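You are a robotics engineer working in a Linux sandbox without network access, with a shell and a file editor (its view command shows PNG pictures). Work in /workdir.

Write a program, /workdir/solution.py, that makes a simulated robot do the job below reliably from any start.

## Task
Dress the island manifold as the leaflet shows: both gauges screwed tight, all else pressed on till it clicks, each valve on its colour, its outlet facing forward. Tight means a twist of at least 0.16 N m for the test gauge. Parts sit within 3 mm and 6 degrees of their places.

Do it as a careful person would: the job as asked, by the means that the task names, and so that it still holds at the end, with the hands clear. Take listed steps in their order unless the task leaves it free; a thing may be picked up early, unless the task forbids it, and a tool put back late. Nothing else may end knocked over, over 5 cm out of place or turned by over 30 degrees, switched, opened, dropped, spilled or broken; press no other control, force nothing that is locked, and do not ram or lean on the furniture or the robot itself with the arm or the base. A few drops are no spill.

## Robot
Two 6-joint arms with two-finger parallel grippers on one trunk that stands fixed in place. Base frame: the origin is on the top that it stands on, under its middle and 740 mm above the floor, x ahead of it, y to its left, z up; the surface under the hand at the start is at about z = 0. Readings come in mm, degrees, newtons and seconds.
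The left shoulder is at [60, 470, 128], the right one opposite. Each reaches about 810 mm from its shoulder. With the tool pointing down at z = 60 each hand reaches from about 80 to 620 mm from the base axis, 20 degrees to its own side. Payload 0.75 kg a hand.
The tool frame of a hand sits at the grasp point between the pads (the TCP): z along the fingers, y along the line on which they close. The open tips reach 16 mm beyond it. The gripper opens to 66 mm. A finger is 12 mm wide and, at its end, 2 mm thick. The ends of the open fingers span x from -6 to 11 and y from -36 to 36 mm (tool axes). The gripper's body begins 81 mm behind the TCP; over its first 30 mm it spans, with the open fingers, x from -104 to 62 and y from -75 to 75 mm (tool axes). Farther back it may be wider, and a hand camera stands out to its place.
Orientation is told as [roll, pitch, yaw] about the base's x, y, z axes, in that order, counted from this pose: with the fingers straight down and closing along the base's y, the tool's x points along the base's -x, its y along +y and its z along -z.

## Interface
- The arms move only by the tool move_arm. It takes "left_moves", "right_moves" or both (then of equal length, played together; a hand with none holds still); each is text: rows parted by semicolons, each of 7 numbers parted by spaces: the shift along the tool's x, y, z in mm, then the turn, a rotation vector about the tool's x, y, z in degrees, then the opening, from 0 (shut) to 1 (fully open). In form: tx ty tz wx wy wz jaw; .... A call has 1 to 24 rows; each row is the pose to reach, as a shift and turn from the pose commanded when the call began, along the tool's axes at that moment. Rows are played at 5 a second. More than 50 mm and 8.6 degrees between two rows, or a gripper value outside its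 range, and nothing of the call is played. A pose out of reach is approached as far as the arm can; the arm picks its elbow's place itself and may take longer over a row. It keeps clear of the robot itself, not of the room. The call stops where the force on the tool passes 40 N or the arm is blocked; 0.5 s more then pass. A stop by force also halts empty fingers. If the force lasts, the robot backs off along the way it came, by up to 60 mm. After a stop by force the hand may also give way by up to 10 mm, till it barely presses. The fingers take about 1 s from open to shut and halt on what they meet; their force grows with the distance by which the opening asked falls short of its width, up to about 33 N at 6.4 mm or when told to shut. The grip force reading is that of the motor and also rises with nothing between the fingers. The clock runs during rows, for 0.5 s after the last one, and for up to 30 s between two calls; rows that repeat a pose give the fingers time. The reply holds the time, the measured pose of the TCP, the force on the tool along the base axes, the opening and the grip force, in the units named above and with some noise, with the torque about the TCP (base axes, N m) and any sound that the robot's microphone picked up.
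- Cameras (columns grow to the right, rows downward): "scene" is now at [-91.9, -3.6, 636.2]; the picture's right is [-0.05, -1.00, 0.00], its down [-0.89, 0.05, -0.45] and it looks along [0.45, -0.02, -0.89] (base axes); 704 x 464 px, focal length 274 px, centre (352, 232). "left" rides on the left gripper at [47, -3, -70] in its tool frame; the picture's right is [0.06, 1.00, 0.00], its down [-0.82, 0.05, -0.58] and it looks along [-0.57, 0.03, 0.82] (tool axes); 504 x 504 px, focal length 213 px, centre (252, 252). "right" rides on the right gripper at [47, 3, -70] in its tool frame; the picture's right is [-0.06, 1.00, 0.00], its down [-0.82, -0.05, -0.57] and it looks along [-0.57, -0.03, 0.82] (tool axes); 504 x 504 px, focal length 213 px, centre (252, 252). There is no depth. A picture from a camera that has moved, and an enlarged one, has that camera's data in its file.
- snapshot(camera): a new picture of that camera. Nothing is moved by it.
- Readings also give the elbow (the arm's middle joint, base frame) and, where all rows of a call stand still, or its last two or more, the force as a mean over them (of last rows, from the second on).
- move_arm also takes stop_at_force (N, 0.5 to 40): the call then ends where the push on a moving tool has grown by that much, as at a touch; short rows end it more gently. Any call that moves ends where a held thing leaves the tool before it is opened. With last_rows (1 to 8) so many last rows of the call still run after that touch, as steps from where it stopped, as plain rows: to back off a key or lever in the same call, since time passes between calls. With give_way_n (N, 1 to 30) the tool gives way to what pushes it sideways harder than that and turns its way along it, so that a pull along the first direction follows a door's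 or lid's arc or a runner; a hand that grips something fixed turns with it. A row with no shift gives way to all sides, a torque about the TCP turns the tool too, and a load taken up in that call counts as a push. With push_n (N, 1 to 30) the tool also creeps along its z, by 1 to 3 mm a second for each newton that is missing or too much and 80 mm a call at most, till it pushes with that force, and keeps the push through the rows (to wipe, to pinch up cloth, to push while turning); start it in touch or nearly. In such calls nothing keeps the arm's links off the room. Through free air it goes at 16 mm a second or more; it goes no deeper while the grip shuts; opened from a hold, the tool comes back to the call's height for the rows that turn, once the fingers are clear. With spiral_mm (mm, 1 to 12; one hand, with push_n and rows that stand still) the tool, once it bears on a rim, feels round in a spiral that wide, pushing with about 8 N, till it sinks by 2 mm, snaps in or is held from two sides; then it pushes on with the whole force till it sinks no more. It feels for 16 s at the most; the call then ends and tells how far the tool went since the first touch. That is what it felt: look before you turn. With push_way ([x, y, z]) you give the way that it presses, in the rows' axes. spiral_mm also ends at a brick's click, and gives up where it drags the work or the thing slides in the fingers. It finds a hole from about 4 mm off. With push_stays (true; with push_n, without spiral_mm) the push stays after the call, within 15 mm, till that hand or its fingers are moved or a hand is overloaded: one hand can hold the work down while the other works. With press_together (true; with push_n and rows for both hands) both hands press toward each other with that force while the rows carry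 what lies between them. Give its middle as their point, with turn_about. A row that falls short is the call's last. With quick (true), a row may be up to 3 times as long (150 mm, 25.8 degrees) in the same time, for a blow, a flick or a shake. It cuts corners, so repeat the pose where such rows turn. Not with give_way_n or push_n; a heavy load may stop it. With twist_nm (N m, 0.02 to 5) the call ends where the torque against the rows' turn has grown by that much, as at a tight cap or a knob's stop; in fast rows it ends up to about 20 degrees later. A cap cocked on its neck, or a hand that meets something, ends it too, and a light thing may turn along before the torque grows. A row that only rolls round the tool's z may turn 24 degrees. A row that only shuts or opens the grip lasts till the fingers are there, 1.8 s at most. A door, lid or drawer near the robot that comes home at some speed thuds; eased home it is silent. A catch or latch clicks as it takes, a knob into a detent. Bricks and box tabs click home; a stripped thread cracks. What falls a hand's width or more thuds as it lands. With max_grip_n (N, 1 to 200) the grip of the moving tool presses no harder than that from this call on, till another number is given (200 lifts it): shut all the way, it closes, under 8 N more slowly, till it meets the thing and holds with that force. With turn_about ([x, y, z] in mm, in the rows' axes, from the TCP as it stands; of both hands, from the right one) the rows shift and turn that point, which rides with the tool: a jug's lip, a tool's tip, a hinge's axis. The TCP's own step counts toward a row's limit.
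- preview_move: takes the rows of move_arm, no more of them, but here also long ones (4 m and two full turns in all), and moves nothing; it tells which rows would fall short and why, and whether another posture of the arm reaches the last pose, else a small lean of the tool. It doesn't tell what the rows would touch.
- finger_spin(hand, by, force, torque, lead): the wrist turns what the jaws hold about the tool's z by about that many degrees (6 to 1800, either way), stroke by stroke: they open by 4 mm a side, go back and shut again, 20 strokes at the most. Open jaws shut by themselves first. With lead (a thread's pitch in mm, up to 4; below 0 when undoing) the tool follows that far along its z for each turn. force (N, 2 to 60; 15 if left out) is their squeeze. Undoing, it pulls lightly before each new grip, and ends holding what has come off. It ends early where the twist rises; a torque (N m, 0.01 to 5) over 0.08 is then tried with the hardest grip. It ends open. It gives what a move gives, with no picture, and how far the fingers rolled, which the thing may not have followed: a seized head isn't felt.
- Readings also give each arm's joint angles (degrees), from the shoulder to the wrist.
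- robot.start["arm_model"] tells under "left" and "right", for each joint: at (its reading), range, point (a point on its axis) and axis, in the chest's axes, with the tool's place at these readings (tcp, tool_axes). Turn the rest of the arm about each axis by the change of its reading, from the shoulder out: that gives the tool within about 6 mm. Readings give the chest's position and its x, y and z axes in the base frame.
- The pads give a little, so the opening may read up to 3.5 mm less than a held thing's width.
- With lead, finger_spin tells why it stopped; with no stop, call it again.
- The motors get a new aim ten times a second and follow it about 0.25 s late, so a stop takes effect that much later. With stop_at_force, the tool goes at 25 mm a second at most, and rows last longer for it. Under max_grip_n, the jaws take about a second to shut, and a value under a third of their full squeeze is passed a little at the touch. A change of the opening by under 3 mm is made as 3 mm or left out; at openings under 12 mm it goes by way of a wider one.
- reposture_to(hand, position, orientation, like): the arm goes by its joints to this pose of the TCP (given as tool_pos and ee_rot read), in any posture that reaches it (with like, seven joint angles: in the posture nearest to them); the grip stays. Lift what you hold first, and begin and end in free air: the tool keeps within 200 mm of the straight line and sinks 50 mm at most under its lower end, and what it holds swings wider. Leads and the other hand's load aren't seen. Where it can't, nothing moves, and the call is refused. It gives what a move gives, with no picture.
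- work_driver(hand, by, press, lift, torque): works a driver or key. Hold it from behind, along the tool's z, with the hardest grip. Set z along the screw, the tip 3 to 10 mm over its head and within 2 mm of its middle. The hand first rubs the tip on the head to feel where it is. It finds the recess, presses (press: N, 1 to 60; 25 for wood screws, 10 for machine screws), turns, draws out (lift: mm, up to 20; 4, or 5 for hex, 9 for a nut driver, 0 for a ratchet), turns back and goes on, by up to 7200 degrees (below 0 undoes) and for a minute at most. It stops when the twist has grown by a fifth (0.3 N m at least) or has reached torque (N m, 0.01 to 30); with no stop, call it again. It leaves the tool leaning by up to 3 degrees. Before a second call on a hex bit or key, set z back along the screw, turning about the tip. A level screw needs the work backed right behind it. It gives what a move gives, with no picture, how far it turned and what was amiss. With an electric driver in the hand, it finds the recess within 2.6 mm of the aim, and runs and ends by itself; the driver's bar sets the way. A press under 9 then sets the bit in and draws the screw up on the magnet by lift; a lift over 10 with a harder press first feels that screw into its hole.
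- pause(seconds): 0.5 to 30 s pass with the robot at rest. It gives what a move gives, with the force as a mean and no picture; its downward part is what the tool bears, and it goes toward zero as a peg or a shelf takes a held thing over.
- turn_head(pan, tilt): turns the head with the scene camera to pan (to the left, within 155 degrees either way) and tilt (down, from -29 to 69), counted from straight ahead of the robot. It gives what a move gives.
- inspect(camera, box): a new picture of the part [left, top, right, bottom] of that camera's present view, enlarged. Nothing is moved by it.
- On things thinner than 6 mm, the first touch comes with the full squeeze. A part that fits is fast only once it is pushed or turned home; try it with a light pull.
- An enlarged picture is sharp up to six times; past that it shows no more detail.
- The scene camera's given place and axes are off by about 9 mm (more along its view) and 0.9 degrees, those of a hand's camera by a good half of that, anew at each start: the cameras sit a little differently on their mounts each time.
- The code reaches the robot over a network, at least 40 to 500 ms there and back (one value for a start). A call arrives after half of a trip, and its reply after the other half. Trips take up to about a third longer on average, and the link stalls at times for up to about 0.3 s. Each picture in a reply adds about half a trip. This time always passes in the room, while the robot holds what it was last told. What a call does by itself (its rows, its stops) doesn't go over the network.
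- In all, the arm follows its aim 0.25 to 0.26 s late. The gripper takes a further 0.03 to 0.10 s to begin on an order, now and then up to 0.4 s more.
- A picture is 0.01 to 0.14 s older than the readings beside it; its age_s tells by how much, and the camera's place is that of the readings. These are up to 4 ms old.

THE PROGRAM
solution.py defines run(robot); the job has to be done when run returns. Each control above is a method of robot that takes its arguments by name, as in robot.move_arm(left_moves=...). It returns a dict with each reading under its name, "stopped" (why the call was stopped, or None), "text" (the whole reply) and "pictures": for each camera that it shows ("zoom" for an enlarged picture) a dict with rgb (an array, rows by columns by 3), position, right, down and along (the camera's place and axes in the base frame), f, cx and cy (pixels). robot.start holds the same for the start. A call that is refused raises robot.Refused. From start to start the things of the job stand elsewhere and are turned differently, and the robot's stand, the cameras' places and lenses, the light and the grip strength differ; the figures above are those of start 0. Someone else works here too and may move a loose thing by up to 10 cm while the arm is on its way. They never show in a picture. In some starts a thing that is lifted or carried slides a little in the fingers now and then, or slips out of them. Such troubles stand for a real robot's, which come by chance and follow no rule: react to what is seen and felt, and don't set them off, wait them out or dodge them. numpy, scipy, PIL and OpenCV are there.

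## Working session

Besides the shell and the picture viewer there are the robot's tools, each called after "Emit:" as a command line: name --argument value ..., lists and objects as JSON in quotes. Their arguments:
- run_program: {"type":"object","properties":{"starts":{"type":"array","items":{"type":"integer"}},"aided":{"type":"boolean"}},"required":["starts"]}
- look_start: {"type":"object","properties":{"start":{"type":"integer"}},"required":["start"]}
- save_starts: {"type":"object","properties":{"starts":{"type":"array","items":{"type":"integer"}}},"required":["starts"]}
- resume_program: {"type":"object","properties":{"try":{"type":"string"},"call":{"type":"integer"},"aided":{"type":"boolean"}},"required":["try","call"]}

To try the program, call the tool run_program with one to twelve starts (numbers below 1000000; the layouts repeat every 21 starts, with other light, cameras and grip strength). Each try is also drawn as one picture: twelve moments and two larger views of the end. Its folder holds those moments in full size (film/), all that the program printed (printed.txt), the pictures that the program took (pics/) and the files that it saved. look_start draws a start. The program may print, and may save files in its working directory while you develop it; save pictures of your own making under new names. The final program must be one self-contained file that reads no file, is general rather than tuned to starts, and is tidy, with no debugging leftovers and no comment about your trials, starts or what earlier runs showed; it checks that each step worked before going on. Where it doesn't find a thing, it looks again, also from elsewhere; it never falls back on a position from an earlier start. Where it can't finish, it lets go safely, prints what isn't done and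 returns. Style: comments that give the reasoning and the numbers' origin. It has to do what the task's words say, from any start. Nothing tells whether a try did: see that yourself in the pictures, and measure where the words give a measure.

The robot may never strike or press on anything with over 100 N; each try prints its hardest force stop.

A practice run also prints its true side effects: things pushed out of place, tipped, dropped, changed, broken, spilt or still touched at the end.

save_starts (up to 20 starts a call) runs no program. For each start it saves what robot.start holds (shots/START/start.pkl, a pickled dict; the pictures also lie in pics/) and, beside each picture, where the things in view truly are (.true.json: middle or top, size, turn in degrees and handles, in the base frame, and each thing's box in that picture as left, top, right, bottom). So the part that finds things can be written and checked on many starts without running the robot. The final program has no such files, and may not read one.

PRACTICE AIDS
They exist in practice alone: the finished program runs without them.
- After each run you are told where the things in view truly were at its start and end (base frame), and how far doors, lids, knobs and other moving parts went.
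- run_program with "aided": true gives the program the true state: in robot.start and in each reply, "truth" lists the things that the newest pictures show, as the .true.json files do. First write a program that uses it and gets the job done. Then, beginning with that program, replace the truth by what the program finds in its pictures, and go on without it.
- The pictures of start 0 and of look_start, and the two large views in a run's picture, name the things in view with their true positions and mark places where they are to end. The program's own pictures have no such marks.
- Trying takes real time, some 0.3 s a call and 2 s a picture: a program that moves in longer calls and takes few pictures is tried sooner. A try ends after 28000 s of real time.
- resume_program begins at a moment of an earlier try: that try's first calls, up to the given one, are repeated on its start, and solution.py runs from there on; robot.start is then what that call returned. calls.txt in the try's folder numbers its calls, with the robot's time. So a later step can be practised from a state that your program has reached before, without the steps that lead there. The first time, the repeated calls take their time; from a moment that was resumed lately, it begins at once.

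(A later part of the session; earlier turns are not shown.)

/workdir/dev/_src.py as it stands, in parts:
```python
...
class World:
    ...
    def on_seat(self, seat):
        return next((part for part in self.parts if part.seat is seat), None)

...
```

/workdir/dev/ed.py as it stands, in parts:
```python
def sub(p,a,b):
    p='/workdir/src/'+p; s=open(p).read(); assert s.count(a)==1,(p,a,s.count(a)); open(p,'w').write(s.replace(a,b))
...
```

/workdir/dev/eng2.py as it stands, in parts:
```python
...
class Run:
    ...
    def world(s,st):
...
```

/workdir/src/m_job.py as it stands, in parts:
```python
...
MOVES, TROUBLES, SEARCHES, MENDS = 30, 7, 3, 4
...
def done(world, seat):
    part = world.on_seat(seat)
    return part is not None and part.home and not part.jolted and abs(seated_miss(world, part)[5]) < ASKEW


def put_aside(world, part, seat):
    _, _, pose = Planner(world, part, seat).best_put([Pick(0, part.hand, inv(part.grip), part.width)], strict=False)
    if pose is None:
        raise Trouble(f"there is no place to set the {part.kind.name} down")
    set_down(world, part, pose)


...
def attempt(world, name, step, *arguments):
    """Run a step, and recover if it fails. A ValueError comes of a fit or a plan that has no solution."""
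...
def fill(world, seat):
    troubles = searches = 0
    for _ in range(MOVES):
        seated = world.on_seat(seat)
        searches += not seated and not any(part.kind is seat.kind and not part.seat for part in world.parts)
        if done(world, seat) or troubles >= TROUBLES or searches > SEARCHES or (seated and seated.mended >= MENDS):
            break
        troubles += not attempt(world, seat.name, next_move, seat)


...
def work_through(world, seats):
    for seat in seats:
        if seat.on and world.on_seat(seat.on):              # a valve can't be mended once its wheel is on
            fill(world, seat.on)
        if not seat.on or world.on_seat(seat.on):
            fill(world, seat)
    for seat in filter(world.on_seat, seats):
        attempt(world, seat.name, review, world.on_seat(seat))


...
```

```bash
cd /workdir/dev; python3 - <<'E'
from ed import *
sub('m_job.py','''def put_aside(''','''def under_wheel(world, seat):
    """A valve that bears its wheel is left alone: the fingers can't get at it, and too little of it shows to measure its turn."""
    return any(part.seat and part.seat.on is seat for part in world.parts)


def put_aside(''')
sub('m_job.py','''        if done(world, seat) or troubles >= TROUBLES or searches > SEARCHES or (seated and seated.mended >= MENDS):
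            break
''','''        given_up = troubles >= TROUBLES or searches > SEARCHES or (seated and seated.mended >= MENDS)
        if given_up or done(world, seat) or under_wheel(world, seat):
            break
''')
sub('m_job.py','''        if seat.on and world.on_seat(seat.on):              # a valve can't be mended once its wheel is on
''','''        if seat.on and world.on_seat(seat.on):              # the last chance to mend the valve
''')
sub('m_job.py','''    for seat in filter(world.on_seat, seats):
        attempt(world, seat.name, review, world.on_seat(seat))
''','''    for seat in seats:
        if world.on_seat(seat) and not under_wheel(world, seat):
            attempt(world, seat.name, review, world.on_seat(seat))
''')
E
python3 build.py rec.py; cd ..; cp -r src src_v5; cat src/d_see.py src/h_measure.py
```

```text
2650 lines
# --------------------------------------------------------------------------------------------------
# Seeing: a picture's colours are read as materials, and shapes are fitted to it.
# --------------------------------------------------------------------------------------------------

WOOD_TINT = np.array([1.0, 0.825, 0.635], np.float32)       # the bench top, measured against the leaflet's white
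BIN_LOW, BIN_STEP, BIN_COUNT = np.array([0.05, 0.0, -2.6]), np.array([0.008, 0.008, 0.15]), np.array([96, 90, 26])


def colour_features(colour):
    """Share of red, share of blue and log brightness. The small floor calms the grain in dark pixels."""
    total = colour.sum(-1) + 0.09
    return np.stack([(colour[..., 0] + 0.03) / total, (colour[..., 2] + 0.03) / total, np.log(total / 2.55)], -1)


def colour_bins(colour):
    cell = np.clip(((colour_features(colour) - BIN_LOW) / BIN_STEP).astype(np.int32), 0, BIN_COUNT - 1)
    return (cell[..., 0] * BIN_COUNT[1] + cell[..., 1]) * BIN_COUNT[2] + cell[..., 2]


def likelihood_table():
    """Log likelihood of each colour bin under each material. WOOD and OTHER stand for any background."""
    centres = BIN_LOW + (np.indices(BIN_COUNT).reshape(3, -1).T + 0.5) * BIN_STEP
    density = np.zeros((OTHER + 1, len(centres)))
    for material, weight, mean, spread, (a, b, c) in COLOURS:
        covariance = np.outer(spread, spread) * [[1, a, b], [a, 1, c], [b, c, 1]]
        square = np.sum((centres - mean) @ inv(covariance) * (centres - mean), 1)
        density[material] += weight * np.exp(-square / 2) / np.sqrt(np.linalg.det(2 * np.pi * covariance))
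    clutter = density[:OTHER].mean(0)
    density[WOOD] = density[OTHER] = 0.8 * density[WOOD] + 0.1 * density[BOARD] + 0.05 * density[BLACK] + 0.05 * clutter
    return np.log(density + 0.15).astype(np.float32)


LIKELIHOOD = likelihood_table()
LIKELIEST = LIKELIHOOD.argmax(0)
EVIDENCE = np.clip(LIKELIHOOD - LIKELIHOOD[WOOD], -2, 2) / 2     # for a material against the background, -1 to 1


def camera_pose(picture):
    axes = np.array([picture["right"], picture["down"], picture["along"]], float).T
    return from_step([*picture["position"], *Rotation.from_matrix(axes).as_rotvec(degrees=True)])


class View:
    """A picture, where it was taken from, and the robot's own parts that may stand in it."""

    def __init__(self, picture, pose, wood_rgb, screens=()):
        self.pose, self.screens = pose, list(screens)
        self.focal, self.centre = picture["f"], np.array([picture["cx"], picture["cy"]]) - 0.5
        self.colour = cv2.GaussianBlur(picture["rgb"].astype(np.float32), (0, 0), 0.7) * (WOOD_TINT / np.float32(wood_rgb))
        self.size = np.array(self.colour.shape[1::-1])
        self.bins = colour_bins(self.colour)
        self.uncover()

    @property
    def eye(self):
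        return self.pose[:3, 3]

    def project(self, points):
        local = (points - self.eye) @ self.pose[:3, :3]
        return self.focal * local[..., :2] / np.maximum(local[..., 2:], 1e-3) + self.centre

    def rays(self, pixels):
        return unit(np.c_[(pixels - self.centre) / self.focal, np.ones(len(pixels))]) @ self.pose[:3, :3].T

    def holds(self, pixels, margin=0):
        return np.all((pixels >= margin) & (pixels <= self.size - 1 - margin), -1)

    def on_level(self, pixels, height):
        rays = self.rays(pixels)
        return self.eye + rays * (height - self.eye[2]) / np.minimum(rays[:, 2:], -1e-3)

    def cover(self, things, nearer=0, but=None):
        """Note, for every fourth pixel, how far away the things block the sight; less nearer, but not on one material."""
        columns, rows = np.meshgrid(*(np.arange(2, size + 2, 4) for size in self.size))
        depth, material, _ = cast_all(things, self.eye, self.rays(np.c_[columns.ravel(), rows.ravel()] - 0.5))
        self.depth = np.minimum(self.depth, (depth - nearer * (material != but)).reshape(rows.shape))

    def uncover(self):
        self.depth = np.full((self.size[::-1] + 3) // 4, np.inf)

    def per_mm(self, point):
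        return self.focal / max((point - self.eye) @ self.pose[:3, 2], 20)


def placed(group, pose):
    return [(shape, pose @ local) for shape, local in group]


def expected_edges(things, view, others):
    """Where edges between two materials should show: points, picture normals and both materials."""
    points, ways = [], []
    for shape, pose in things:
        local, way = shape.contour(carry(inv(pose), view.eye))
        points.append(carry(pose, local))
        ways.append(way @ pose[:3, :3].T * shape.spacing)
    points, ways = np.concatenate(points), np.concatenate(ways)
    pixels = view.project(points)
    along = view.project(points + ways) - pixels
    # Samples closer than 3 px tell nothing new: thin them out evenly.
    keep = view.holds(pixels, 4) & (np.arange(len(points)) * 0.618034 % 1 < norm(along, axis=1) / 3)
    points, ways, pixels, normals = points[keep], ways[keep], pixels[keep], unit(along[keep] @ [[0, 1], [-1, 0]])
    beside = pixels[:, None] + normals[:, None] * np.array([-2.2, -0.6, 0.6, 2.2])[:, None]
    hits = cast_all(things + others + view.screens, view.eye, view.rays(beside.reshape(-1, 2)))
    depth, material, owner = (values.reshape(-1, 4) for values in hits)
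    material[material == OTHER] = WOOD
    front = np.where(depth[:, 1] < depth[:, 2], 1, 2)[:, None]
    distance = norm(points - view.eye, axis=1)
    # Beside an edge that runs along the line of sight, the depth changes that much faster.
    slant = np.maximum(np.sin(np.radians(angle_between(ways, points - view.eye))), 0.2)
    shows = ((np.abs(np.take_along_axis(depth, front, 1)[:, 0] - distance) * slant < 2 + 6 * np.sqrt(distance / view.focal))
             & (np.take_along_axis(owner, front, 1)[:, 0] < len(things)) & ((distance - depth.min(1)) * slant < 14)
             & (material[:, 0] == material[:, 1]) & (material[:, 2] == material[:, 3]) & (material[:, 1] != material[:, 2]))
    return points[shows], normals[shows], material[shows, 1:3]


def find_edges(view, pixels, normals, materials, reach):
    """Search up to reach px along each normal for a colour step between the two materials; NaN for none."""
    steps = np.arange(-reach - 3, reach + 4)
    line = pixels[:, None] + normals[:, None] * steps[:, None]
    aside = (normals @ [[0, 1.2], [-1.2, 0]])[:, None]
    colour = sum(cv2.remap(view.colour, np.float32(line + side * aside), None, cv2.INTER_LINEAR,
                           borderMode=cv2.BORDER_REPLICATE) for side in (-1, 0, 1)) / 3
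    bins = colour_bins(colour)
    vote = np.clip(LIKELIHOOD[materials[:, :1], bins] - LIKELIHOOD[materials[:, 1:], bins], -2, 2) / 2
    before = (vote[:, :-6] + vote[:, 1:-5]) / 2
    after = (vote[:, 5:-1] + vote[:, 6:]) / 2
    slope = norm(colour[:, 2:] - colour[:, :-2], axis=2)
    left, here, right = slope[:, 1:-3], slope[:, 2:-2], slope[:, 3:-1]
    score = before - after + here / (here.max(1, keepdims=True) + 0.02) - 0.7 * (steps[3:-3] / reach) ** 2
    score[(here < left) | (here < right) | (here < 0.04) | (before - after < 0.7)] = -np.inf
    rows, best = np.arange(len(pixels)), score.argmax(1)
    left, here, right = left[rows, best], here[rows, best], right[rows, best]
    offset = best - reach + 0.5 * (left - right) / np.minimum(left - 2 * here + right, -1e-6)
    return np.where(np.isfinite(score[rows, best]), offset, np.nan)


class Fit:
    """pose; share of the expected edges that were found in place; their number; the step's covariance."""

    def __init__(self, pose, share, count, covariance):
        self.pose, self.share, self.count, self.covariance = pose, share, count, covariance

    @property
    def doubt(self):
        return np.sqrt(np.diag(self.covariance))


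def fit_edges(group, pose, views, others, frame, sigma, reaches, spin=True):
    """Move a rigid group of shapes from pose till its edges lie on those in the views.

    sigma is how far it may be off: three shifts along and three turns about the axes of frame. reaches are the search
    lengths of the rounds, in mm at the group. Without spin, it isn't turned about its own z."""
    first, step, prior = pose, np.zeros(6), np.diag(1 / np.square(sigma, dtype=float))
    if not spin:
        axis = pose[:3, 2] @ frame[:3, :3]
        prior[3:, 3:] += 1e4 * np.outer(axis, axis)
    information, share, count = prior, 0.0, 0
    for reach_mm in reaches:
        found, expected = [], 0
        for view in views:
            points, normals, materials = expected_edges(placed(group, pose), view, others)
            if len(points) < 6:
                continue
            pixels = view.project(points)
            scale = view.focal / np.median(norm(points - view.eye, axis=1))
            reach = int(np.clip(np.ceil(reach_mm * scale), 2, 40))
            offset = find_edges(view, pixels, normals, materials, reach)
            hit = np.isfinite(offset)
            expected += len(points)
            # An edge is good to half a pixel, and the shapes to 0.12 mm.
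            found.append((view, carry(inv(pose), points[hit]), normals[hit], np.sum(pixels * normals, 1)[hit] + offset[hit],
                          np.hypot(0.5, 0.12 * scale), reach))
        if not expected:
            break
        for tighten in (2, 3, 5, 8):
            moved = frame @ from_step(step)
            information, pull, count = prior.copy(), -prior @ step, 0
            for view, local, normals, target, noise, reach in found:
                points = carry(pose, local)
                miss = target - np.sum(view.project(points) * normals, 1)
                seen = (points - view.eye) @ view.pose[:3, :3]
                slope = np.c_[normals, -np.sum(normals * seen[:, :2], 1) / seen[:, 2]] * view.focal / seen[:, 2:]
                slope = slope @ view.pose[:3, :3].T @ frame[:3, :3]
                jacobian = np.c_[slope, np.radians(np.cross((points - moved[:3, 3]) @ frame[:3, :3], slope))]
                width = max(reach / tighten, 1.3 * noise)
                # Neighbouring samples err alike: count about four as one.
                weight = 1 / (1 + (miss / width) ** 2) ** 2 / (4 * noise ** 2)
                information += jacobian.T @ (jacobian * weight[:, None])
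                pull += jacobian.T @ (weight * miss)
                count += np.sum(np.abs(miss) < 2.5 * noise)
            step = step + np.linalg.solve(information, pull)
            pose = frame @ from_step(step) @ inv(frame) @ first
        share = count / expected
    return Fit(pose, share, count, np.linalg.inv(information))


def skin(shape, eye, rays_across):
    """Points spread evenly over the shape as seen from eye, their materials and the mm2 that each stands for."""
    way = unit(shape.middle - eye)
    across = unit(np.cross(way, np.eye(3)[np.abs(way).argmin()]))
    pitch = 2.2 * shape.radius / rays_across
    cells = grid(span(1.1 * shape.radius, pitch), span(1.1 * shape.radius, pitch))
    rays = unit(shape.middle + cells[:, :1] * across + cells[:, 1:] * np.cross(way, across) - eye)
    depth, material = shape.cast(eye, rays)
    keep = np.isfinite(depth) & (material != OTHER) & (material != BOARD)
    return eye + rays[keep] * depth[keep, None], material[keep], pitch ** 2


@functools.cache
def far_skin(shape, direction):
    return skin(shape, shape.middle + 500 * unit(np.array(direction)), 20)


def skin_in_view(shape, pose, view):
    """The same for a small thing, in the base frame; kept for directions some 14 degrees apart."""
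    direction = unit(carry(inv(pose), view.eye) - shape.middle)
    points, materials, area = far_skin(shape, tuple(np.round(4 * direction)))
    return carry(pose, points), materials, area


def evidence(view, points, materials):
    """For each point, how much its pixel speaks for its material (0 where it can't be seen), and whether it can."""
    pixels = view.project(points)
    column, row = np.moveaxis(np.clip(pixels + 0.5, 0, view.size - 1).astype(int), -1, 0)
    shows = view.holds(pixels) & (norm(points - view.eye, axis=-1) < view.depth[row // 4, column // 4] + 3)
    return EVIDENCE[materials, view.bins[row, column]] * shows, shows


# --------------------------------------------------------------------------------------------------
# Measuring the manifold, and by it the errors of the arms and the cameras.
# --------------------------------------------------------------------------------------------------


def search_bench(view, points, materials, signs, around, reach, turn, step):
    """The pose within reach mm and turn degrees of around at which the points have their materials (sign -1: have not)."""
    shifts = grid(span(reach, step), span(reach, step), [0])[:, None]
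    best = []
    for yaw in span(turn, step / 3):
        votes = np.sum(signs * evidence(view, carry(around @ rot_z(yaw), points) + shifts, materials)[0], 1)
        best.append((votes.max(), shift(*shifts[votes.argmax(), 0]) @ around @ rot_z(yaw)))
    return max(best, key=lambda found: found[0])[1]


def search_turn(view, pose, turn):
    """The manifold's rough pose in the view of a camera that may be turned by up to so many degrees."""
    points, materials, _ = skin(MANIFOLD, carry(inv(pose), view.eye), 70)
    turns = view.pose @ from_step(grid([0], [0], [0], *[span(turn, 1.75)] * 3)) @ inv(view.pose)
    return turns[evidence(view, carry(turns @ pose, points), materials)[0].sum(1).argmax()] @ pose


def fit_manifold(world, view, pose, reaches, sigma=(15, 15, 15, 5, 5, 5)):
    """The manifold's pose as this view has it."""
    fitted = [(part.kind.shape, inv(world.manifold) @ part.pose) for part in world.parts if part.seat]
    load = [(part.kind.shape, part.hand.tool @ part.grip) for part in world.parts if part.hand]
    return fit_edges([(MANIFOLD, SAME)], pose, [view], placed(fitted, pose) + load, pose @ shift(z=50), sigma, reaches)


def find_manifold(world):
    """Roughly, from the head: its place is known to a centimetre only."""
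    whole = world.look_scene()
    pose = shift(330)                                       # the middle of where both arms reach
    for reach, turn, step in ((200, 30, 10), (12, 4, 3)):
        points, materials, _ = skin(MANIFOLD, carry(inv(pose), whole.eye), 50)
        pose = search_bench(whole, points, materials, 1, pose, reach, turn, step)
    close = world.look_scene(carry(pose, (0, 0, 40)), (250, 140))
    fit = fit_edges([(MANIFOLD, SAME)], pose, [close], [], pose, (15, 15, 8, 1, 1, 4), (8, 4, 2, 1.5))
    if fit.share < 0.4:
        raise Trouble("the manifold is not in sight")
    return close, fit.pose


def find_leaflet(world):
    whole = world.look_scene()
    others = [(MANIFOLD, world.manifold)]
    whole.cover(others + whole.screens)
    # White things stand behind it too, so its outline counts: white just inside of its sides and foot, none outside.
    rim = np.r_[grid((-235, -220, -200, -185, 185, 200, 220, 235), range(15, 240, 25)), grid(range(-180, 181, 20), (-25, -10, 10, 25))]
    inside = (np.abs(rim[:, 0]) < 210) & (rim[:, 1] > 0)
    points = carry(LEAFLET_SHEET, np.c_[0 * rim[:, 0], rim])
    pose = search_bench(whole, points, WHITE, np.where(inside, 1, -1), world.manifold @ shift(220), 150, 24, 10)
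    return fit_edges([(LEAFLET, SAME)], pose, [whole], others, pose, (20, 20, 0.1, 0.1, 0.1, 8), (20, 10, 6, 4)).pose


def flat(pose):
    return shift(*pose[:2, 3]) @ rot_z(bearing(*pose[:2, 0]))


def looking_at(arm, target, distance, yaw, tilt=0.0, roll=0.0):
    """Tool poses whose camera has target in the middle of its picture; at yaw 0 it looks away from the shoulder."""
    x, y, z = np.moveaxis(np.asarray(target, float), -1, 0)
    outward = bearing(x - arm.shoulder[0, 3], y - arm.shoulder[1, 3])
    return (shift(x, y, z) @ rot_z(outward + yaw) @ rot_y(-tilt) @ rot_x(roll) @ rot_y(180)
            @ shift(*np.moveaxis(-np.multiply.outer(distance, arm.mount[:3, 2]) - arm.mount[:3, 3], -1, 0)))


def stations(world, arm, count):
    """Joint angles from which the hand sees the manifold, spread as widely as can be over all joints."""
    x, y, distance, yaw, tilt, roll = grid((-40, 60), (-20, 60, 140), (230, 290), range(-150, 151, 30), (-24, -8, 10), (-18, 0, 18)).T
    target = carry(world.manifold, np.c_[x, y * arm.side, 50 + 0 * x])
    tools = looking_at(arm, target, distance, yaw, tilt, roll)
    joints = arm.joints_at(tools)
    # The arm is not measured yet and may be 25 mm from where it reads.
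    joints = joints[(joint_room(joints) > 6) & (tools[:, 2, 3] > 160) & (tools[:, 2, 2] < -0.85)]
    joints = joints[world.room(arm, joints, world.solids(), FULL_GAP) >= 30]
    spread = joints / joints.std(0)
    chosen = [norm(spread - spread.mean(0), axis=1).argmin()]
    while len(chosen) < count:
        chosen.append(norm(spread[:, None] - spread[chosen], axis=2).min(1).argmax())
    return sorted(joints[chosen], key=lambda station: station[5])


def adjust(world, sightings):
    """Solve for the manifold's place, the joints' offsets and the cameras' mounts; returns each sighting's misfit."""
    # What to expect of them, from the robot's description: the manifold, then joints and mount of each arm.
    sigma = np.r_[30, 30, 5, [1.5, 1.5, 1.5, 3, 3, 3, 6, 6, 10, 0.5, 0.5, 0.5] * 2]
    first = world.manifold

    def misfits(values):
        world.manifold = first @ shift(*values[:2]) @ rot_z(values[2])
        for arm, own in zip(world.arms, values[3:].reshape(2, 12)):
            arm.offsets, arm.mount = own[:6], arm.given_mount @ from_step(own[6:])
        poses = [inv(world.manifold) @ view.arm.tool_at(view.read + view.arm.offsets) @ view.arm.mount @ seen for view, seen in sightings]
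        # Flexing that offsets can't express leaves about 0.7 mm and 0.25 degrees.
        return to_step(shift(z=-50) @ np.array(poses) @ shift(z=50)) / (0.7, 0.7, 0.7, 0.25, 0.25, 0.25)

    solved = least_squares(lambda scaled: np.r_[misfits(scaled * sigma).ravel(), scaled], np.zeros(27), loss="soft_l1", f_scale=2)
    return np.sqrt(np.mean(misfits(solved.x * sigma) ** 2, 1))


def register(world, view, seen):
    """Correct a view's pose, given where it has the manifold."""
    fix = world.manifold @ inv(seen)
    view.pose = fix @ view.pose
    view.screens = [(shape, pose if shape is STAND else fix @ pose) for shape, pose in view.screens]


def calibrate(world):
    """Returns the hands' views, which also show what lies close to the manifold."""
    close, seen = find_manifold(world)
    world.manifold = flat(seen)
    world.leaflet = find_leaflet(world)
    sightings = []
    for arm in world.arms:
        good = 0
        for station in stations(world, arm, 7):
            world.travel(arm, station)
            view = world.look(arm, learn=True)
            fit = fit_manifold(world, view, search_turn(view, world.manifold, 7), (12, 6, 3, 1.5))
            if fit.share > 0.45 and fit.count > 150:
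                sightings.append((view, inv(view.pose) @ fit.pose))
                adjust(world, sightings)
                good += 1
        world.park(arm)
        if good < 4:
            raise Trouble(f"the {arm.name} hand doesn't see the manifold well")
    world.scene_fix = world.manifold @ inv(seen) @ world.scene_fix
    world.leaflet = find_leaflet(world)
    for view, seen in sightings:
        register(world, view, view.pose @ seen)
    return [view for view, _ in sightings]
```

Emit:
run_program --starts '[76,77,78,79,80,81,82,84,85,86,87,104]'

```text
start 76: the program ran to its end; ended at 1536 s after 921 calls; force stops 0; side effects: none; picture: runs/035_start76/film.png
truly, at the start (base frame, mm): red banded valve middle [590.0, 307.0, 12.0], turned -117.0 degrees; red handwheel middle [78.0, -186.0, 10.0], turned 164.0 degrees; yellow banded valve middle [439.0, 154.0, 12.0], turned 106.0 degrees; red handwheel middle [441.0, -92.0, 10.0], turned -69.0 degrees; blue banded valve middle [153.0, 268.0, 12.0], turned -4.0 degrees; blue handwheel middle [234.0, -339.0, 10.0], turned -178.0 degrees; green banded valve middle [136.0, 91.0, 12.0], turned 111.0 degrees; blue handwheel middle [280.0, -434.0, 10.0], turned 3.0 degrees; white banded valve middle [227.0, 535.0, 12.0], turned -21.0 degrees; blue handwheel middle [172.0, -17.0, 10.0], turned -169.0 degrees; test gauge middle [150.0, -169.0, 25.0], turned -16.0 degrees; water hammer arrester middle [498.0, 304.0, 13.0], turned 57.0 degrees; red supply pipe middle [365.0, 296.0, 61.0], turned -112.0 degrees; test gauge middle [296.0, -233.0, 25.0], turned 20.0 degrees; water hammer arrester middle [516.0, -270.0, 13.0], turned -112.0 degrees; blue supply pipe middle [344.0,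 245.0, 61.0], turned -112.0 degrees
truly, at the end (base frame, mm): red banded valve middle [354.0, -25.0, 98.0], turned -90.0 degrees; red handwheel middle [361.0, -26.0, 128.0], turned -113.0 degrees; yellow banded valve middle [355.0, -85.0, 98.0], turned -89.0 degrees; red handwheel middle [362.0, -85.0, 128.0], turned 59.0 degrees; blue banded valve middle [271.0, -25.0, 98.0], turned -89.0 degrees; blue handwheel middle [277.0, -146.0, 128.0], turned -72.0 degrees; green banded valve middle [271.0, -85.0, 98.0], turned -90.0 degrees; blue handwheel middle [278.0, -25.0, 128.0], turned 129.0 degrees; white banded valve middle [270.0, -146.0, 98.0], turned -89.0 degrees; blue handwheel middle [278.0, -85.0, 128.0], turned 18.0 degrees; test gauge middle [278.0, 100.0, 91.0], turned -90.0 degrees; water hammer arrester middle [278.0, 35.0, 113.0], turned 178.0 degrees; red supply pipe middle [362.0, 160.0, 121.0], turned 115.0 degrees; test gauge middle [362.0, 100.0, 91.0], turned -173.0 degrees; water hammer arrester middle [362.0, 35.0, 113.0], turned -92.0 degrees; blue supply pipe middle [278.0, 160.0, 121.0], turned -81.0 degrees
921 The manifold is dressed.
calls 921 pics 280 sim 1524 cpu 187 real 1743

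start 77: the program ran to its end; ended at 1819 s after 1027 calls; force stops 0; side effects: none; picture: runs/035_start77/film.png
truly, at the start (base frame, mm): red banded valve middle [331.0, 583.0, 12.0], turned 135.0 degrees; red handwheel middle [125.0, -60.0, 10.0], turned -53.0 degrees; yellow banded valve middle [460.0, 498.0, 12.0], turned -38.0 degrees; red handwheel middle [332.0, -206.0, 10.0], turned -89.0 degrees; blue banded valve middle [235.0, 307.0, 12.0], turned 164.0 degrees; blue handwheel middle [483.0, -463.0, 10.0], turned 46.0 degrees; green banded valve middle [105.0, 215.0, 12.0], turned 100.0 degrees; blue handwheel middle [130.0, -127.0, 10.0], turned 7.0 degrees; white banded valve middle [412.0, 410.0, 12.0], turned 35.0 degrees; blue handwheel middle [164.0, 58.0, 10.0], turned 89.0 degrees; test gauge middle [393.0, -351.0, 25.0], turned -138.0 degrees; water hammer arrester middle [210.0, 526.0, 13.0], turned -164.0 degrees; red supply pipe middle [294.0, 453.0, 61.0], turned -71.0 degrees; test gauge middle [407.0, -260.0, 25.0], turned -53.0 degrees; water hammer arrester middle [281.0, -369.0, 13.0], turned -165.0 degrees; blue supply pipe middle [312.0, 400.0, 61.0], turned -71.0 degrees
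truly, at the end (base frame, mm): red banded valve middle [355.0, 25.0, 98.0], turned -91.0 degrees; red handwheel middle [362.0, 25.0, 128.0], turned 14.0 degrees; yellow banded valve middle [354.0, -35.0, 98.0], turned -90.0 degrees; red handwheel middle [361.0, -36.0, 128.0], turned -165.0 degrees; blue banded valve middle [271.0, 25.0, 98.0], turned -89.0 degrees; blue handwheel middle [278.0, -35.0, 128.0], turned 148.0 degrees; green banded valve middle [271.0, -35.0, 98.0], turned -90.0 degrees; blue handwheel middle [278.0, -95.0, 128.0], turned 81.0 degrees; white banded valve middle [271.0, -95.0, 98.0], turned -90.0 degrees; blue handwheel middle [278.0, 25.0, 128.0], turned 150.0 degrees; test gauge middle [278.0, 150.0, 91.0], turned 118.0 degrees; water hammer arrester middle [278.0, 85.0, 113.0], turned -76.0 degrees; red supply pipe middle [362.0, 210.0, 121.0], turned 109.0 degrees; test gauge middle [362.0, 150.0, 91.0], turned 53.0 degrees; water hammer arrester middle [362.0, 85.0, 113.0], turned 180.0 degrees; blue supply pipe middle [278.0, 210.0, 121.0], turned -153.0 degrees
1027 The manifold is dressed.
calls 1027 pics 293 sim 1807 cpu 207 real 1990

start 78: the program ran to its end; ended at 1781 s after 989 calls; force stops 0; side effects: none; picture: runs/035_start78/film.png
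truly, at the start (base frame, mm): red banded valve middle [384.0, 462.0, 12.0], turned 133.0 degrees; red handwheel middle [551.0, -348.0, 10.0], turned -178.0 degrees; yellow banded valve middle [201.0, 131.0, 12.0], turned 20.0 degrees; red handwheel middle [168.0, 41.0, 10.0], turned -49.0 degrees; blue banded valve middle [497.0, 335.0, 12.0], turned 88.0 degrees; blue handwheel middle [388.0, -327.0, 10.0], turned 28.0 degrees; green banded valve middle [119.0, 317.0, 12.0], turned 132.0 degrees; blue handwheel middle [288.0, -306.0, 10.0], turned 175.0 degrees; white banded valve middle [308.0, 385.0, 12.0], turned -15.0 degrees; blue handwheel middle [207.0, -214.0, 10.0], turned -119.0 degrees; test gauge middle [424.0, -236.0, 25.0], turned 79.0 degrees; water hammer arrester middle [288.0, 265.0, 13.0], turned 140.0 degrees; red supply pipe middle [394.0, 315.0, 61.0], turned -90.0 degrees; test gauge middle [256.0, -479.0, 25.0], turned 4.0 degrees; water hammer arrester middle [146.0, -336.0, 13.0], turned -23.0 degrees; blue supply pipe middle [394.0, 259.0, 61.0], turned -90.0 degrees
truly, at the end (base frame, mm): red banded valve middle [355.0, -25.0, 98.0], turned -91.0 degrees; red handwheel middle [362.0, -25.0, 128.0], turned -110.0 degrees; yellow banded valve middle [355.0, -85.0, 98.0], turned -90.0 degrees; red handwheel middle [362.0, -85.0, 128.0], turned 116.0 degrees; blue banded valve middle [271.0, -25.0, 98.0], turned -90.0 degrees; blue handwheel middle [278.0, -25.0, 128.0], turned 132.0 degrees; green banded valve middle [271.0, -85.0, 98.0], turned -91.0 degrees; blue handwheel middle [278.0, -85.0, 128.0], turned -72.0 degrees; white banded valve middle [271.0, -145.0, 98.0], turned -91.0 degrees; blue handwheel middle [278.0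, -145.0, 128.0], turned 15.0 degrees; test gauge middle [278.0, 100.0, 91.0], turned 124.0 degrees; water hammer arrester middle [278.0, 35.0, 113.0], turned 164.0 degrees; red supply pipe middle [362.0, 160.0, 121.0], turned -59.0 degrees; test gauge middle [362.0, 100.0, 91.0], turned -54.0 degrees; water hammer arrester middle [362.0, 35.0, 113.0], turned -71.0 degrees; blue supply pipe middle [278.0, 160.0, 121.0], turned 121.0 degrees
989 The manifold is dressed.
calls 989 pics 290 sim 1767 cpu 204 real 1910

start 79: the program ran to its end; ended at 1743 s after 916 calls; force stops 0; side effects: none; picture: runs/035_start79/film.png
truly, at the start (base frame, mm): red banded valve middle [324.0, 262.0, 12.0], turned -91.0 degrees; red handwheel middle [564.0, -499.0, 10.0], turned 98.0 degrees; yellow banded valve middle [211.0, 397.0, 12.0], turned -5.0 degrees; red handwheel middle [156.0, 35.0, 10.0], turned 68.0 degrees; blue banded valve middle [297.0, 190.0, 12.0], turned 24.0 degrees; blue handwheel middle [171.0, -137.0, 10.0], turned -137.0 degrees; green banded valve middle [393.0, 383.0, 12.0], turned 71.0 degrees; blue handwheel middle [233.0, -428.0, 10.0], turned -55.0 degrees; white banded valve middle [32.0, 85.0, 12.0], turned 69.0 degrees; blue handwheel middle [438.0, -196.0, 10.0], turned 9.0 degrees; test gauge middle [412.0, -291.0, 25.0], turned -161.0 degrees; water hammer arrester middle [220.0, 291.0, 13.0], turned 98.0 degrees; red supply pipe middle [434.0, 315.0, 61.0], turned -85.0 degrees; test gauge middle [195.0, -508.0, 25.0], turned 85.0 degrees; water hammer arrester middle [474.0, -384.0, 13.0], turned 50.0 degrees; blue supply pipe middle [439.0, 259.0, 61.0], turned -85.0 degrees
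truly, at the end (base frame, mm): red banded valve middle [355.0, -75.0, 98.0], turned -89.0 degrees; red handwheel middle [362.0, -75.0, 128.0], turned -65.0 degrees; yellow banded valve middle [355.0, -135.0, 98.0], turned -89.0 degrees; red handwheel middle [362.0, -135.0, 128.0], turned -110.0 degrees; blue banded valve middle [271.0, -75.0, 98.0], turned -91.0 degrees; blue handwheel middle [278.0, -75.0, 128.0], turned -18.0 degrees; green banded valve middle [271.0, -135.0, 98.0], turned -92.0 degrees; blue handwheel middle [278.0, -135.0, 128.0], turned 81.0 degrees; white banded valve middle [271.0, -195.0, 98.0], turned -89.0 degrees; blue handwheel middle [278.0, -195.0, 128.0], turned -178.0 degrees; test gauge middle [362.0, 50.0, 91.0], turned 30.0 degrees; water hammer arrester middle [362.0, -15.0, 113.0], turned -150.0 degrees; red supply pipe middle [362.0, 110.0, 121.0], turned -123.0 degrees; test gauge middle [278.0, 50.0, 91.0], turned 65.0 degrees; water hammer arrester middle [278.0, -15.0, 113.0], turned 103.0 degrees; blue supply pipe middle [278.0, 110.0, 121.0], turned -78.0 degrees
916 The manifold is dressed.
calls 916 pics 283 sim 1726 cpu 199 real 1871

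start 80: the program ran to its end; ended at 1893 s after 1011 calls; force stops 0; side effects: none; picture: runs/035_start80/film.png
truly, at the start (base frame, mm): red banded valve middle [512.0, 302.0, 12.0], turned -142.0 degrees; red handwheel middle [75.0, -265.0, 10.0], turned -17.0 degrees; yellow banded valve middle [225.0, 446.0, 12.0], turned -158.0 degrees; red handwheel middle [207.0, -81.0, 10.0], turned -49.0 degrees; blue banded valve middle [137.0, 157.0, 12.0], turned 122.0 degrees; green banded valve middle [162.0, 335.0, 12.0], turned -163.0 degrees; blue handwheel middle [151.0, -326.0, 10.0], turned 51.0 degrees; white banded valve middle [481.0, 428.0, 12.0], turned 9.0 degrees; blue handwheel middle [286.0, -432.0, 10.0], turned 74.0 degrees; test gauge middle [396.0, -262.0, 25.0], turned -87.0 degrees; water hammer arrester middle [300.0, 337.0, 13.0], turned -99.0 degrees; red supply pipe middle [405.0, 324.0, 61.0], turned -85.0 degrees; test gauge middle [437.0, -159.0, 25.0], turned 176.0 degrees; water hammer arrester middle [266.0, -211.0, 13.0], turned 12.0 degrees; blue supply pipe middle [410.0, 268.0, 61.0], turned -85.0 degrees; brass stop end middle [318.0, -368.0, 16.0], turned -137.0 degrees
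truly, at the end (base frame, mm): red banded valve middle [355.0, -26.0, 98.0], turned -90.0 degrees; red handwheel middle [362.0, -26.0, 128.0], turned 161.0 degrees; yellow banded valve middle [355.0, -85.0, 98.0], turned -91.0 degrees; red handwheel middle [362.0, -85.0, 128.0], turned -48.0 degrees; blue banded valve middle [271.0, -25.0, 98.0], turned -90.0 degrees; blue handwheel middle [278.0, -25.0, 128.0], turned 79.0 degrees; green banded valve middle [271.0, -85.0, 98.0], turned -89.0 degrees; blue handwheel middle [278.0, -145.0, 128.0], turned -37.0 degrees; white banded valve middle [271.0, -145.0, 98.0], turned -90.0 degrees; blue handwheel middle [278.0, -85.0, 128.0], turned -150.0 degrees; test gauge middle [278.0, 100.0, 91.0], turned -27.0 degrees; water hammer arrester middle [362.0, 35.0, 113.0], turned 165.0 degrees; red supply pipe middle [362.0, 160.0, 121.0], turned -76.0 degrees; test gauge middle [362.0, 100.0, 91.0], turned -113.0 degrees; water hammer arrester middle [278.0, 35.0, 113.0], turned 177.0 degrees; blue supply pipe middle [278.0, 160.0, 121.0], turned 149.0 degrees
1011 The manifold is dressed.
calls 1011 pics 294 sim 1877 cpu 190 real 2054

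start 81: the program ran to its end; ended at 1563 s after 954 calls; force stops 0; side effects: none; picture: runs/035_start81/film.png
truly, at the start (base frame, mm): red banded valve middle [520.0, 299.0, 12.0], turned -115.0 degrees; red handwheel middle [272.0, -395.0, 10.0], turned -134.0 degrees; yellow banded valve middle [245.0, 250.0, 12.0], turned 116.0 degrees; red handwheel middle [284.0, -279.0, 10.0], turned 26.0 degrees; blue banded valve middle [434.0, 206.0, 12.0], turned 123.0 degrees; blue handwheel middle [107.0, -307.0, 10.0], turned -142.0 degrees; green banded valve middle [162.0, 55.0, 12.0], turned -143.0 degrees; blue handwheel middle [199.0, -519.0, 10.0], turned -81.0 degrees; white banded valve middle [293.0, 450.0, 12.0], turned -44.0 degrees; blue handwheel middle [349.0, -228.0, 10.0], turned 56.0 degrees; test gauge middle [485.0, -343.0, 25.0], turned 4.0 degrees; water hammer arrester middle [93.0, 261.0, 13.0], turned 92.0 degrees; red supply pipe middle [405.0, 418.0, 61.0], turned -68.0 degrees; test gauge middle [211.0, -167.0, 25.0], turned -79.0 degrees; water hammer arrester middle [368.0, -360.0, 13.0], turned -129.0 degrees; blue supply pipe middle [426.0, 367.0, 61.0], turned -68.0 degrees
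truly, at the end (base frame, mm): red banded valve middle [355.0, -25.0, 98.0], turned -90.0 degrees; red handwheel middle [362.0, -85.0, 128.0], turned -16.0 degrees; yellow banded valve middle [355.0, -85.0, 98.0], turned -90.0 degrees; red handwheel middle [362.0, -26.0, 128.0], turned 145.0 degrees; blue banded valve middle [271.0, -25.0, 98.0], turned -90.0 degrees; blue handwheel middle [278.0, -84.0, 128.0], turned 4.0 degrees; green banded valve middle [271.0, -85.0, 98.0], turned -90.0 degrees; blue handwheel middle [278.0, -145.0, 128.0], turned 115.0 degrees; white banded valve middle [271.0, -145.0, 98.0], turned -90.0 degrees; blue handwheel middle [278.0, -25.0, 128.0], turned 19.0 degrees; test gauge middle [278.0, 100.0, 91.0], turned 65.0 degrees; water hammer arrester middle [278.0, 35.0, 113.0], turned 180.0 degrees; red supply pipe middle [362.0, 160.0, 121.0], turned -112.0 degrees; test gauge middle [362.0, 100.0, 91.0], turned 138.0 degrees; water hammer arrester middle [362.0, 35.0, 113.0], turned -77.0 degrees; blue supply pipe middle [278.0, 160.0, 121.0], turned 148.0 degrees
954 The manifold is dressed.
calls 954 pics 288 sim 1553 cpu 196 real 1761

start 82: the program ran to its end; ended at 1632 s after 1002 calls; force stops 0; side effects: none; picture: runs/035_start82/film.png
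truly, at the start (base frame, mm): red banded valve middle [155.0, 298.0, 12.0], turned 127.0 degrees; red handwheel middle [130.0, 102.0, 10.0], turned -141.0 degrees; yellow banded valve middle [406.0, 296.0, 12.0], turned -38.0 degrees; red handwheel middle [155.0, 27.0, 10.0], turned -144.0 degrees; blue banded valve middle [518.0, 343.0, 12.0], turned -112.0 degrees; blue handwheel middle [443.0, -204.0, 10.0], turned 42.0 degrees; green banded valve middle [394.0, 216.0, 12.0], turned 73.0 degrees; blue handwheel middle [255.0, -175.0, 10.0], turned 117.0 degrees; white banded valve middle [159.0, 189.0, 12.0], turned -50.0 degrees; blue handwheel middle [185.0, -185.0, 10.0], turned 155.0 degrees; test gauge middle [189.0, -275.0, 25.0], turned 2.0 degrees; water hammer arrester middle [232.0, 423.0, 13.0], turned -15.0 degrees; red supply pipe middle [353.0, 449.0, 61.0], turned -91.0 degrees; test gauge middle [164.0, -69.0, 25.0], turned 168.0 degrees; water hammer arrester middle [401.0, -114.0, 13.0], turned -109.0 degrees; blue supply pipe middle [353.0, 393.0, 61.0], turned -91.0 degrees
truly, at the end (base frame, mm): red banded valve middle [304.0, 25.0, 98.0], turned -91.0 degrees; red handwheel middle [311.0, 25.0, 128.0], turned -133.0 degrees; yellow banded valve middle [305.0, -35.0, 98.0], turned -91.0 degrees; red handwheel middle [312.0, -36.0, 128.0], turned -15.0 degrees; blue banded valve middle [221.0, 25.0, 98.0], turned -92.0 degrees; blue handwheel middle [228.0, 25.0, 128.0], turned 24.0 degrees; green banded valve middle [221.0, -35.0, 98.0], turned -91.0 degrees; blue handwheel middle [228.0, -95.0, 128.0], turned 11.0 degrees; white banded valve middle [221.0, -95.0, 98.0], turned -91.0 degrees; blue handwheel middle [228.0, -35.0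, 128.0], turned -130.0 degrees; test gauge middle [228.0, 150.0, 91.0], turned 34.0 degrees; water hammer arrester middle [228.0, 85.0, 113.0], turned 47.0 degrees; red supply pipe middle [312.0, 210.0, 121.0], turned 74.0 degrees; test gauge middle [312.0, 150.0, 91.0], turned 64.0 degrees; water hammer arrester middle [312.0, 85.0, 113.0], turned -69.0 degrees; blue supply pipe middle [228.0, 210.0, 121.0], turned -105.0 degrees
1002 The manifold is dressed.
calls 1002 pics 296 sim 1623 cpu 217 real 1855

start 84: the program ran to its end; ended at 1777 s after 1020 calls; force stops 0; side effects: none; picture: runs/035_start84/film.png
truly, at the start (base frame, mm): red banded valve middle [196.0, 140.0, 12.0], turned 121.0 degrees; red handwheel middle [361.0, -358.0, 10.0], turned 97.0 degrees; yellow banded valve middle [199.0, 319.0, 12.0], turned 101.0 degrees; red handwheel middle [200.0, -312.0, 10.0], turned -168.0 degrees; blue banded valve middle [565.0, 450.0, 12.0], turned -124.0 degrees; blue handwheel middle [435.0, -336.0, 10.0], turned 113.0 degrees; green banded valve middle [335.0, 238.0, 12.0], turned -119.0 degrees; blue handwheel middle [235.0, -384.0, 10.0], turned 101.0 degrees; white banded valve middle [448.0, 151.0, 12.0], turned 79.0 degrees; blue handwheel middle [123.0, -93.0, 10.0], turned 165.0 degrees; water hammer arrester middle [275.0, 421.0, 13.0], turned 43.0 degrees; red supply pipe middle [507.0, 348.0, 61.0], turned -105.0 degrees; test gauge middle [301.0, -214.0, 25.0], turned -82.0 degrees; water hammer arrester middle [450.0, -202.0, 13.0], turned -105.0 degrees; blue supply pipe middle [493.0, 294.0, 61.0], turned -105.0 degrees; brass stop end middle [338.0, -291.0, 16.0], turned -135.0 degrees
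truly, at the end (base frame, mm): red banded valve middle [355.0, -25.0, 98.0], turned -90.0 degrees; red handwheel middle [362.0, -25.0, 128.0], turned -129.0 degrees; yellow banded valve middle [354.0, -85.0, 98.0], turned -91.0 degrees; red handwheel middle [361.0, -86.0, 128.0], turned -63.0 degrees; blue banded valve middle [271.0, -25.0, 98.0], turned -89.0 degrees; blue handwheel middle [278.0, -25.0, 128.0], turned -111.0 degrees; green banded valve middle [271.0, -84.0, 98.0], turned -92.0 degrees; blue handwheel middle [278.0, -145.0, 128.0], turned -124.0 degrees; white banded valve middle [271.0, -145.0, 98.0], turned -91.0 degrees; blue handwheel middle [279.0, -84.0, 128.0], turned 39.0 degrees; test gauge middle [278.0, 100.0, 91.0], turned -67.0 degrees; water hammer arrester middle [362.0, 35.0, 113.0], turned 150.0 degrees; red supply pipe middle [362.0, 160.0, 121.0], turned 106.0 degrees; test gauge middle [362.0, 100.0, 91.0], turned 145.0 degrees; water hammer arrester middle [278.0, 35.0, 113.0], turned -165.0 degrees; blue supply pipe middle [278.0, 160.0, 121.0], turned -118.0 degrees
1020 The manifold is dressed.
calls 1020 pics 306 sim 1765 cpu 198 real 1920

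start 85: the program ran to its end; ended at 1553 s after 943 calls; force stops 0; side effects: none; picture: runs/035_start85/film.png
truly, at the start (base frame, mm): red banded valve middle [492.0, 306.0, 12.0], turned 138.0 degrees; red handwheel middle [308.0, -406.0, 10.0], turned 106.0 degrees; yellow banded valve middle [109.0, 72.0, 12.0], turned -152.0 degrees; red handwheel middle [202.0, -132.0, 10.0], turned -115.0 degrees; blue banded valve middle [211.0, 272.0, 12.0], turned -1.0 degrees; blue handwheel middle [390.0, -431.0, 10.0], turned 19.0 degrees; green banded valve middle [484.0, 417.0, 12.0], turned 165.0 degrees; blue handwheel middle [133.0, -150.0, 10.0], turned 148.0 degrees; white banded valve middle [198.0, 149.0, 12.0], turned 0.0 degrees; blue handwheel middle [369.0, -250.0, 10.0], turned -172.0 degrees; test gauge middle [164.0, -358.0, 25.0], turned -107.0 degrees; water hammer arrester middle [465.0, 232.0, 12.0], turned -36.0 degrees; red supply pipe middle [376.0, 363.0, 61.0], turned -104.0 degrees; test gauge middle [454.0, -252.0, 25.0], turned -157.0 degrees; water hammer arrester middle [361.0, -346.0, 13.0], turned 178.0 degrees; blue supply pipe middle [362.0, 308.0, 61.0], turned -104.0 degrees
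truly, at the end (base frame, mm): red banded valve middle [354.0, -25.0, 98.0], turned -90.0 degrees; red handwheel middle [361.0, -26.0, 128.0], turned -100.0 degrees; yellow banded valve middle [355.0, -85.0, 98.0], turned -90.0 degrees; red handwheel middle [362.0, -85.0, 128.0], turned -25.0 degrees; blue banded valve middle [271.0, -25.0, 98.0], turned -90.0 degrees; blue handwheel middle [278.0, -85.0, 128.0], turned 169.0 degrees; green banded valve middle [271.0, -85.0, 98.0], turned -92.0 degrees; blue handwheel middle [278.0, -145.0, 128.0], turned 43.0 degrees; white banded valve middle [271.0, -145.0, 98.0], turned -89.0 degrees; blue handwheel middle [278.0, -25.0, 128.0], turned 22.0 degrees; test gauge middle [278.0, 100.0, 91.0], turned -152.0 degrees; water hammer arrester middle [278.0, 35.0, 113.0], turned -178.0 degrees; red supply pipe middle [362.0, 160.0, 121.0], turned 62.0 degrees; test gauge middle [362.0, 100.0, 91.0], turned 154.0 degrees; water hammer arrester middle [362.0, 35.0, 113.0], turned -80.0 degrees; blue supply pipe middle [278.0, 160.0, 121.0], turned 122.0 degrees
943 The manifold is dressed.
calls 943 pics 278 sim 1542 cpu 181 real 1752

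start 86: the program ran to its end; ended at 1726 s after 957 calls; force stops 0; side effects: none; picture: runs/035_start86/film.png
truly, at the start (base frame, mm): red banded valve middle [225.0, 304.0, 12.0], turned -106.0 degrees; red handwheel middle [65.0, -178.0, 10.0], turned 159.0 degrees; yellow banded valve middle [163.0, -41.0, 12.0], turned 48.0 degrees; red handwheel middle [558.0, -250.0, 10.0], turned -82.0 degrees; blue banded valve middle [395.0, 526.0, 12.0], turned 75.0 degrees; blue handwheel middle [138.0, -124.0, 10.0], turned 149.0 degrees; green banded valve middle [130.0, 219.0, 12.0], turned 92.0 degrees; blue handwheel middle [201.0, -269.0, 10.0], turned 14.0 degrees; white banded valve middle [198.0, 51.0, 12.0], turned -56.0 degrees; blue handwheel middle [305.0, -392.0, 10.0], turned -56.0 degrees; test gauge middle [335.0, -257.0, 25.0], turned 137.0 degrees; water hammer arrester middle [296.0, 230.0, 13.0], turned 176.0 degrees; red supply pipe middle [392.0, 341.0, 61.0], turned -89.0 degrees; test gauge middle [441.0, -451.0, 25.0], turned 130.0 degrees; water hammer arrester middle [216.0, -395.0, 13.0], turned 96.0 degrees; blue supply pipe middle [393.0, 285.0, 61.0], turned -89.0 degrees
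truly, at the end (base frame, mm): red banded valve middle [355.0, -25.0, 98.0], turned -89.0 degrees; red handwheel middle [362.0, -25.0, 128.0], turned -118.0 degrees; yellow banded valve middle [355.0, -85.0, 98.0], turned -89.0 degrees; red handwheel middle [362.0, -85.0, 128.0], turned -24.0 degrees; blue banded valve middle [271.0, -25.0, 98.0], turned -90.0 degrees; blue handwheel middle [278.0, -25.0, 128.0], turned -138.0 degrees; green banded valve middle [271.0, -85.0, 98.0], turned -90.0 degrees; blue handwheel middle [278.0, -145.0, 128.0], turned 127.0 degrees; white banded valve middle [271.0, -145.0, 98.0], turned -90.0 degrees; blue handwheel middle [278.0, -85.0, 128.0], turned -101.0 degrees; test gauge middle [362.0, 100.0, 91.0], turned 145.0 degrees; water hammer arrester middle [278.0, 35.0, 113.0], turned -110.0 degrees; red supply pipe middle [362.0, 160.0, 121.0], turned -72.0 degrees; test gauge middle [278.0, 100.0, 91.0], turned -49.0 degrees; water hammer arrester middle [362.0, 35.0, 113.0], turned -157.0 degrees; blue supply pipe middle [278.0, 160.0, 121.0], turned 123.0 degrees
957 The manifold is dressed.
calls 957 pics 286 sim 1712 cpu 203 real 1929

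start 87: the program ran to its end; ended at 1734 s after 1015 calls; force stops 0; side effects: none; picture: runs/035_start87/film.png
truly, at the start (base frame, mm): red banded valve middle [418.0, 249.0, 12.0], turned 94.0 degrees; red handwheel middle [190.0, 103.0, 10.0], turned 92.0 degrees; yellow banded valve middle [507.0, 236.0, 12.0], turned 133.0 degrees; red handwheel middle [103.0, 49.0, 10.0], turned -103.0 degrees; blue banded valve middle [146.0, 273.0, 12.0], turned 97.0 degrees; blue handwheel middle [196.0, -73.0, 10.0], turned -144.0 degrees; green banded valve middle [203.0, 388.0, 12.0], turned -160.0 degrees; blue handwheel middle [108.0, -180.0, 10.0], turned 34.0 degrees; white banded valve middle [496.0, 491.0, 12.0], turned -133.0 degrees; blue handwheel middle [404.0, -305.0, 10.0], turned -39.0 degrees; test gauge middle [353.0, -479.0, 25.0], turned -99.0 degrees; water hammer arrester middle [327.0, 366.0, 13.0], turned -85.0 degrees; red supply pipe middle [415.0, 389.0, 61.0], turned -84.0 degrees; test gauge middle [362.0, -209.0, 25.0], turned 29.0 degrees; water hammer arrester middle [244.0, -267.0, 13.0], turned -24.0 degrees; blue supply pipe middle [420.0, 333.0, 61.0], turned -84.0 degrees
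truly, at the end (base frame, mm): red banded valve middle [355.0, -25.0, 98.0], turned -89.0 degrees; red handwheel middle [362.0, -86.0, 128.0], turned 175.0 degrees; yellow banded valve middle [355.0, -85.0, 98.0], turned -90.0 degrees; red handwheel middle [362.0, -26.0, 128.0], turned 167.0 degrees; blue banded valve middle [271.0, -25.0, 98.0], turned -90.0 degrees; blue handwheel middle [278.0, -85.0, 128.0], turned -33.0 degrees; green banded valve middle [271.0, -85.0, 98.0], turned -88.0 degrees; blue handwheel middle [278.0, -25.0, 128.0], turned 92.0 degrees; white banded valve middle [271.0, -145.0, 98.0], turned -89.0 degrees; blue handwheel middle [278.0, -145.0, 128.0], turned 175.0 degrees; test gauge middle [362.0, 100.0, 91.0], turned 36.0 degrees; water hammer arrester middle [278.0, 35.0, 113.0], turned -4.0 degrees; red supply pipe middle [362.0, 160.0, 121.0], turned -122.0 degrees; test gauge middle [278.0, 100.0, 91.0], turned 150.0 degrees; water hammer arrester middle [362.0, 35.0, 113.0], turned -70.0 degrees; blue supply pipe middle [278.0, 160.0, 121.0], turned 88.0 degrees
56 back gauge: the right arm was stopped: stopped in row 9 (right hand): the held thing left the tool; the comman
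85 back gauge: the left hand doesn't see the gauge in the other
1015 The manifold is dressed.
calls 1015 pics 302 sim 1722 cpu 205 real 1914

start 104: the program ran to its end; ended at 1939 s after 1089 calls; force stops 0; side effects: none; picture: runs/035_start104/film.png
truly, at the start (base frame, mm): red banded valve middle [329.0, 420.0, 12.0], turned -156.0 degrees; red handwheel middle [427.0, -442.0, 10.0], turned -69.0 degrees; yellow banded valve middle [195.0, -2.0, 12.0], turned 86.0 degrees; red handwheel middle [364.0, -305.0, 10.0], turned 127.0 degrees; blue banded valve middle [156.0, 177.0, 12.0], turned -156.0 degrees; blue handwheel middle [213.0, -451.0, 10.0], turned 34.0 degrees; green banded valve middle [102.0, 69.0, 12.0], turned -129.0 degrees; blue handwheel middle [362.0, -229.0, 10.0], turned -73.0 degrees; white banded valve middle [223.0, 423.0, 12.0], turned -129.0 degrees; blue handwheel middle [429.0, 72.0, 10.0], turned -34.0 degrees; test gauge middle [266.0, -266.0, 25.0], turned 19.0 degrees; water hammer arrester middle [-4.0, 228.0, 13.0], turned 112.0 degrees; red supply pipe middle [453.0, 377.0, 61.0], turned -101.0 degrees; test gauge middle [184.0, -149.0, 25.0], turned -174.0 degrees; water hammer arrester middle [116.0, -181.0, 13.0], turned 79.0 degrees; blue supply pipe middle [443.0, 322.0, 61.0], turned -101.0 degrees
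truly, at the end (base frame, mm): red banded valve middle [354.0, -25.0, 98.0], turned -89.0 degrees; red handwheel middle [361.0, -26.0, 128.0], turned -111.0 degrees; yellow banded valve middle [355.0, -85.0, 98.0], turned -90.0 degrees; red handwheel middle [362.0, -85.0, 128.0], turned -144.0 degrees; blue banded valve middle [271.0, -25.0, 98.0], turned -90.0 degrees; blue handwheel middle [278.0, -85.0, 128.0], turned -155.0 degrees; green banded valve middle [271.0, -85.0, 98.0], turned -93.0 degrees; blue handwheel middle [278.0, -25.0, 128.0], turned -102.0 degrees; white banded valve middle [271.0, -145.0, 98.0], turned -88.0 degrees; blue handwheel middle [278.0, -145.0, 128.0], turned 22.0 degrees; test gauge middle [278.0, 100.0, 91.0], turned -18.0 degrees; water hammer arrester middle [278.0, 35.0, 113.0], turned -76.0 degrees; red supply pipe middle [362.0, 160.0, 121.0], turned 71.0 degrees; test gauge middle [362.0, 100.0, 91.0], turned 126.0 degrees; water hammer arrester middle [362.0, 35.0, 113.0], turned -158.0 degrees; blue supply pipe middle [278.0, 160.0, 121.0], turned 90.0 degrees
1089 The manifold is dressed.
calls 1089 pics 316 sim 1927 cpu 242 real 2140
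```

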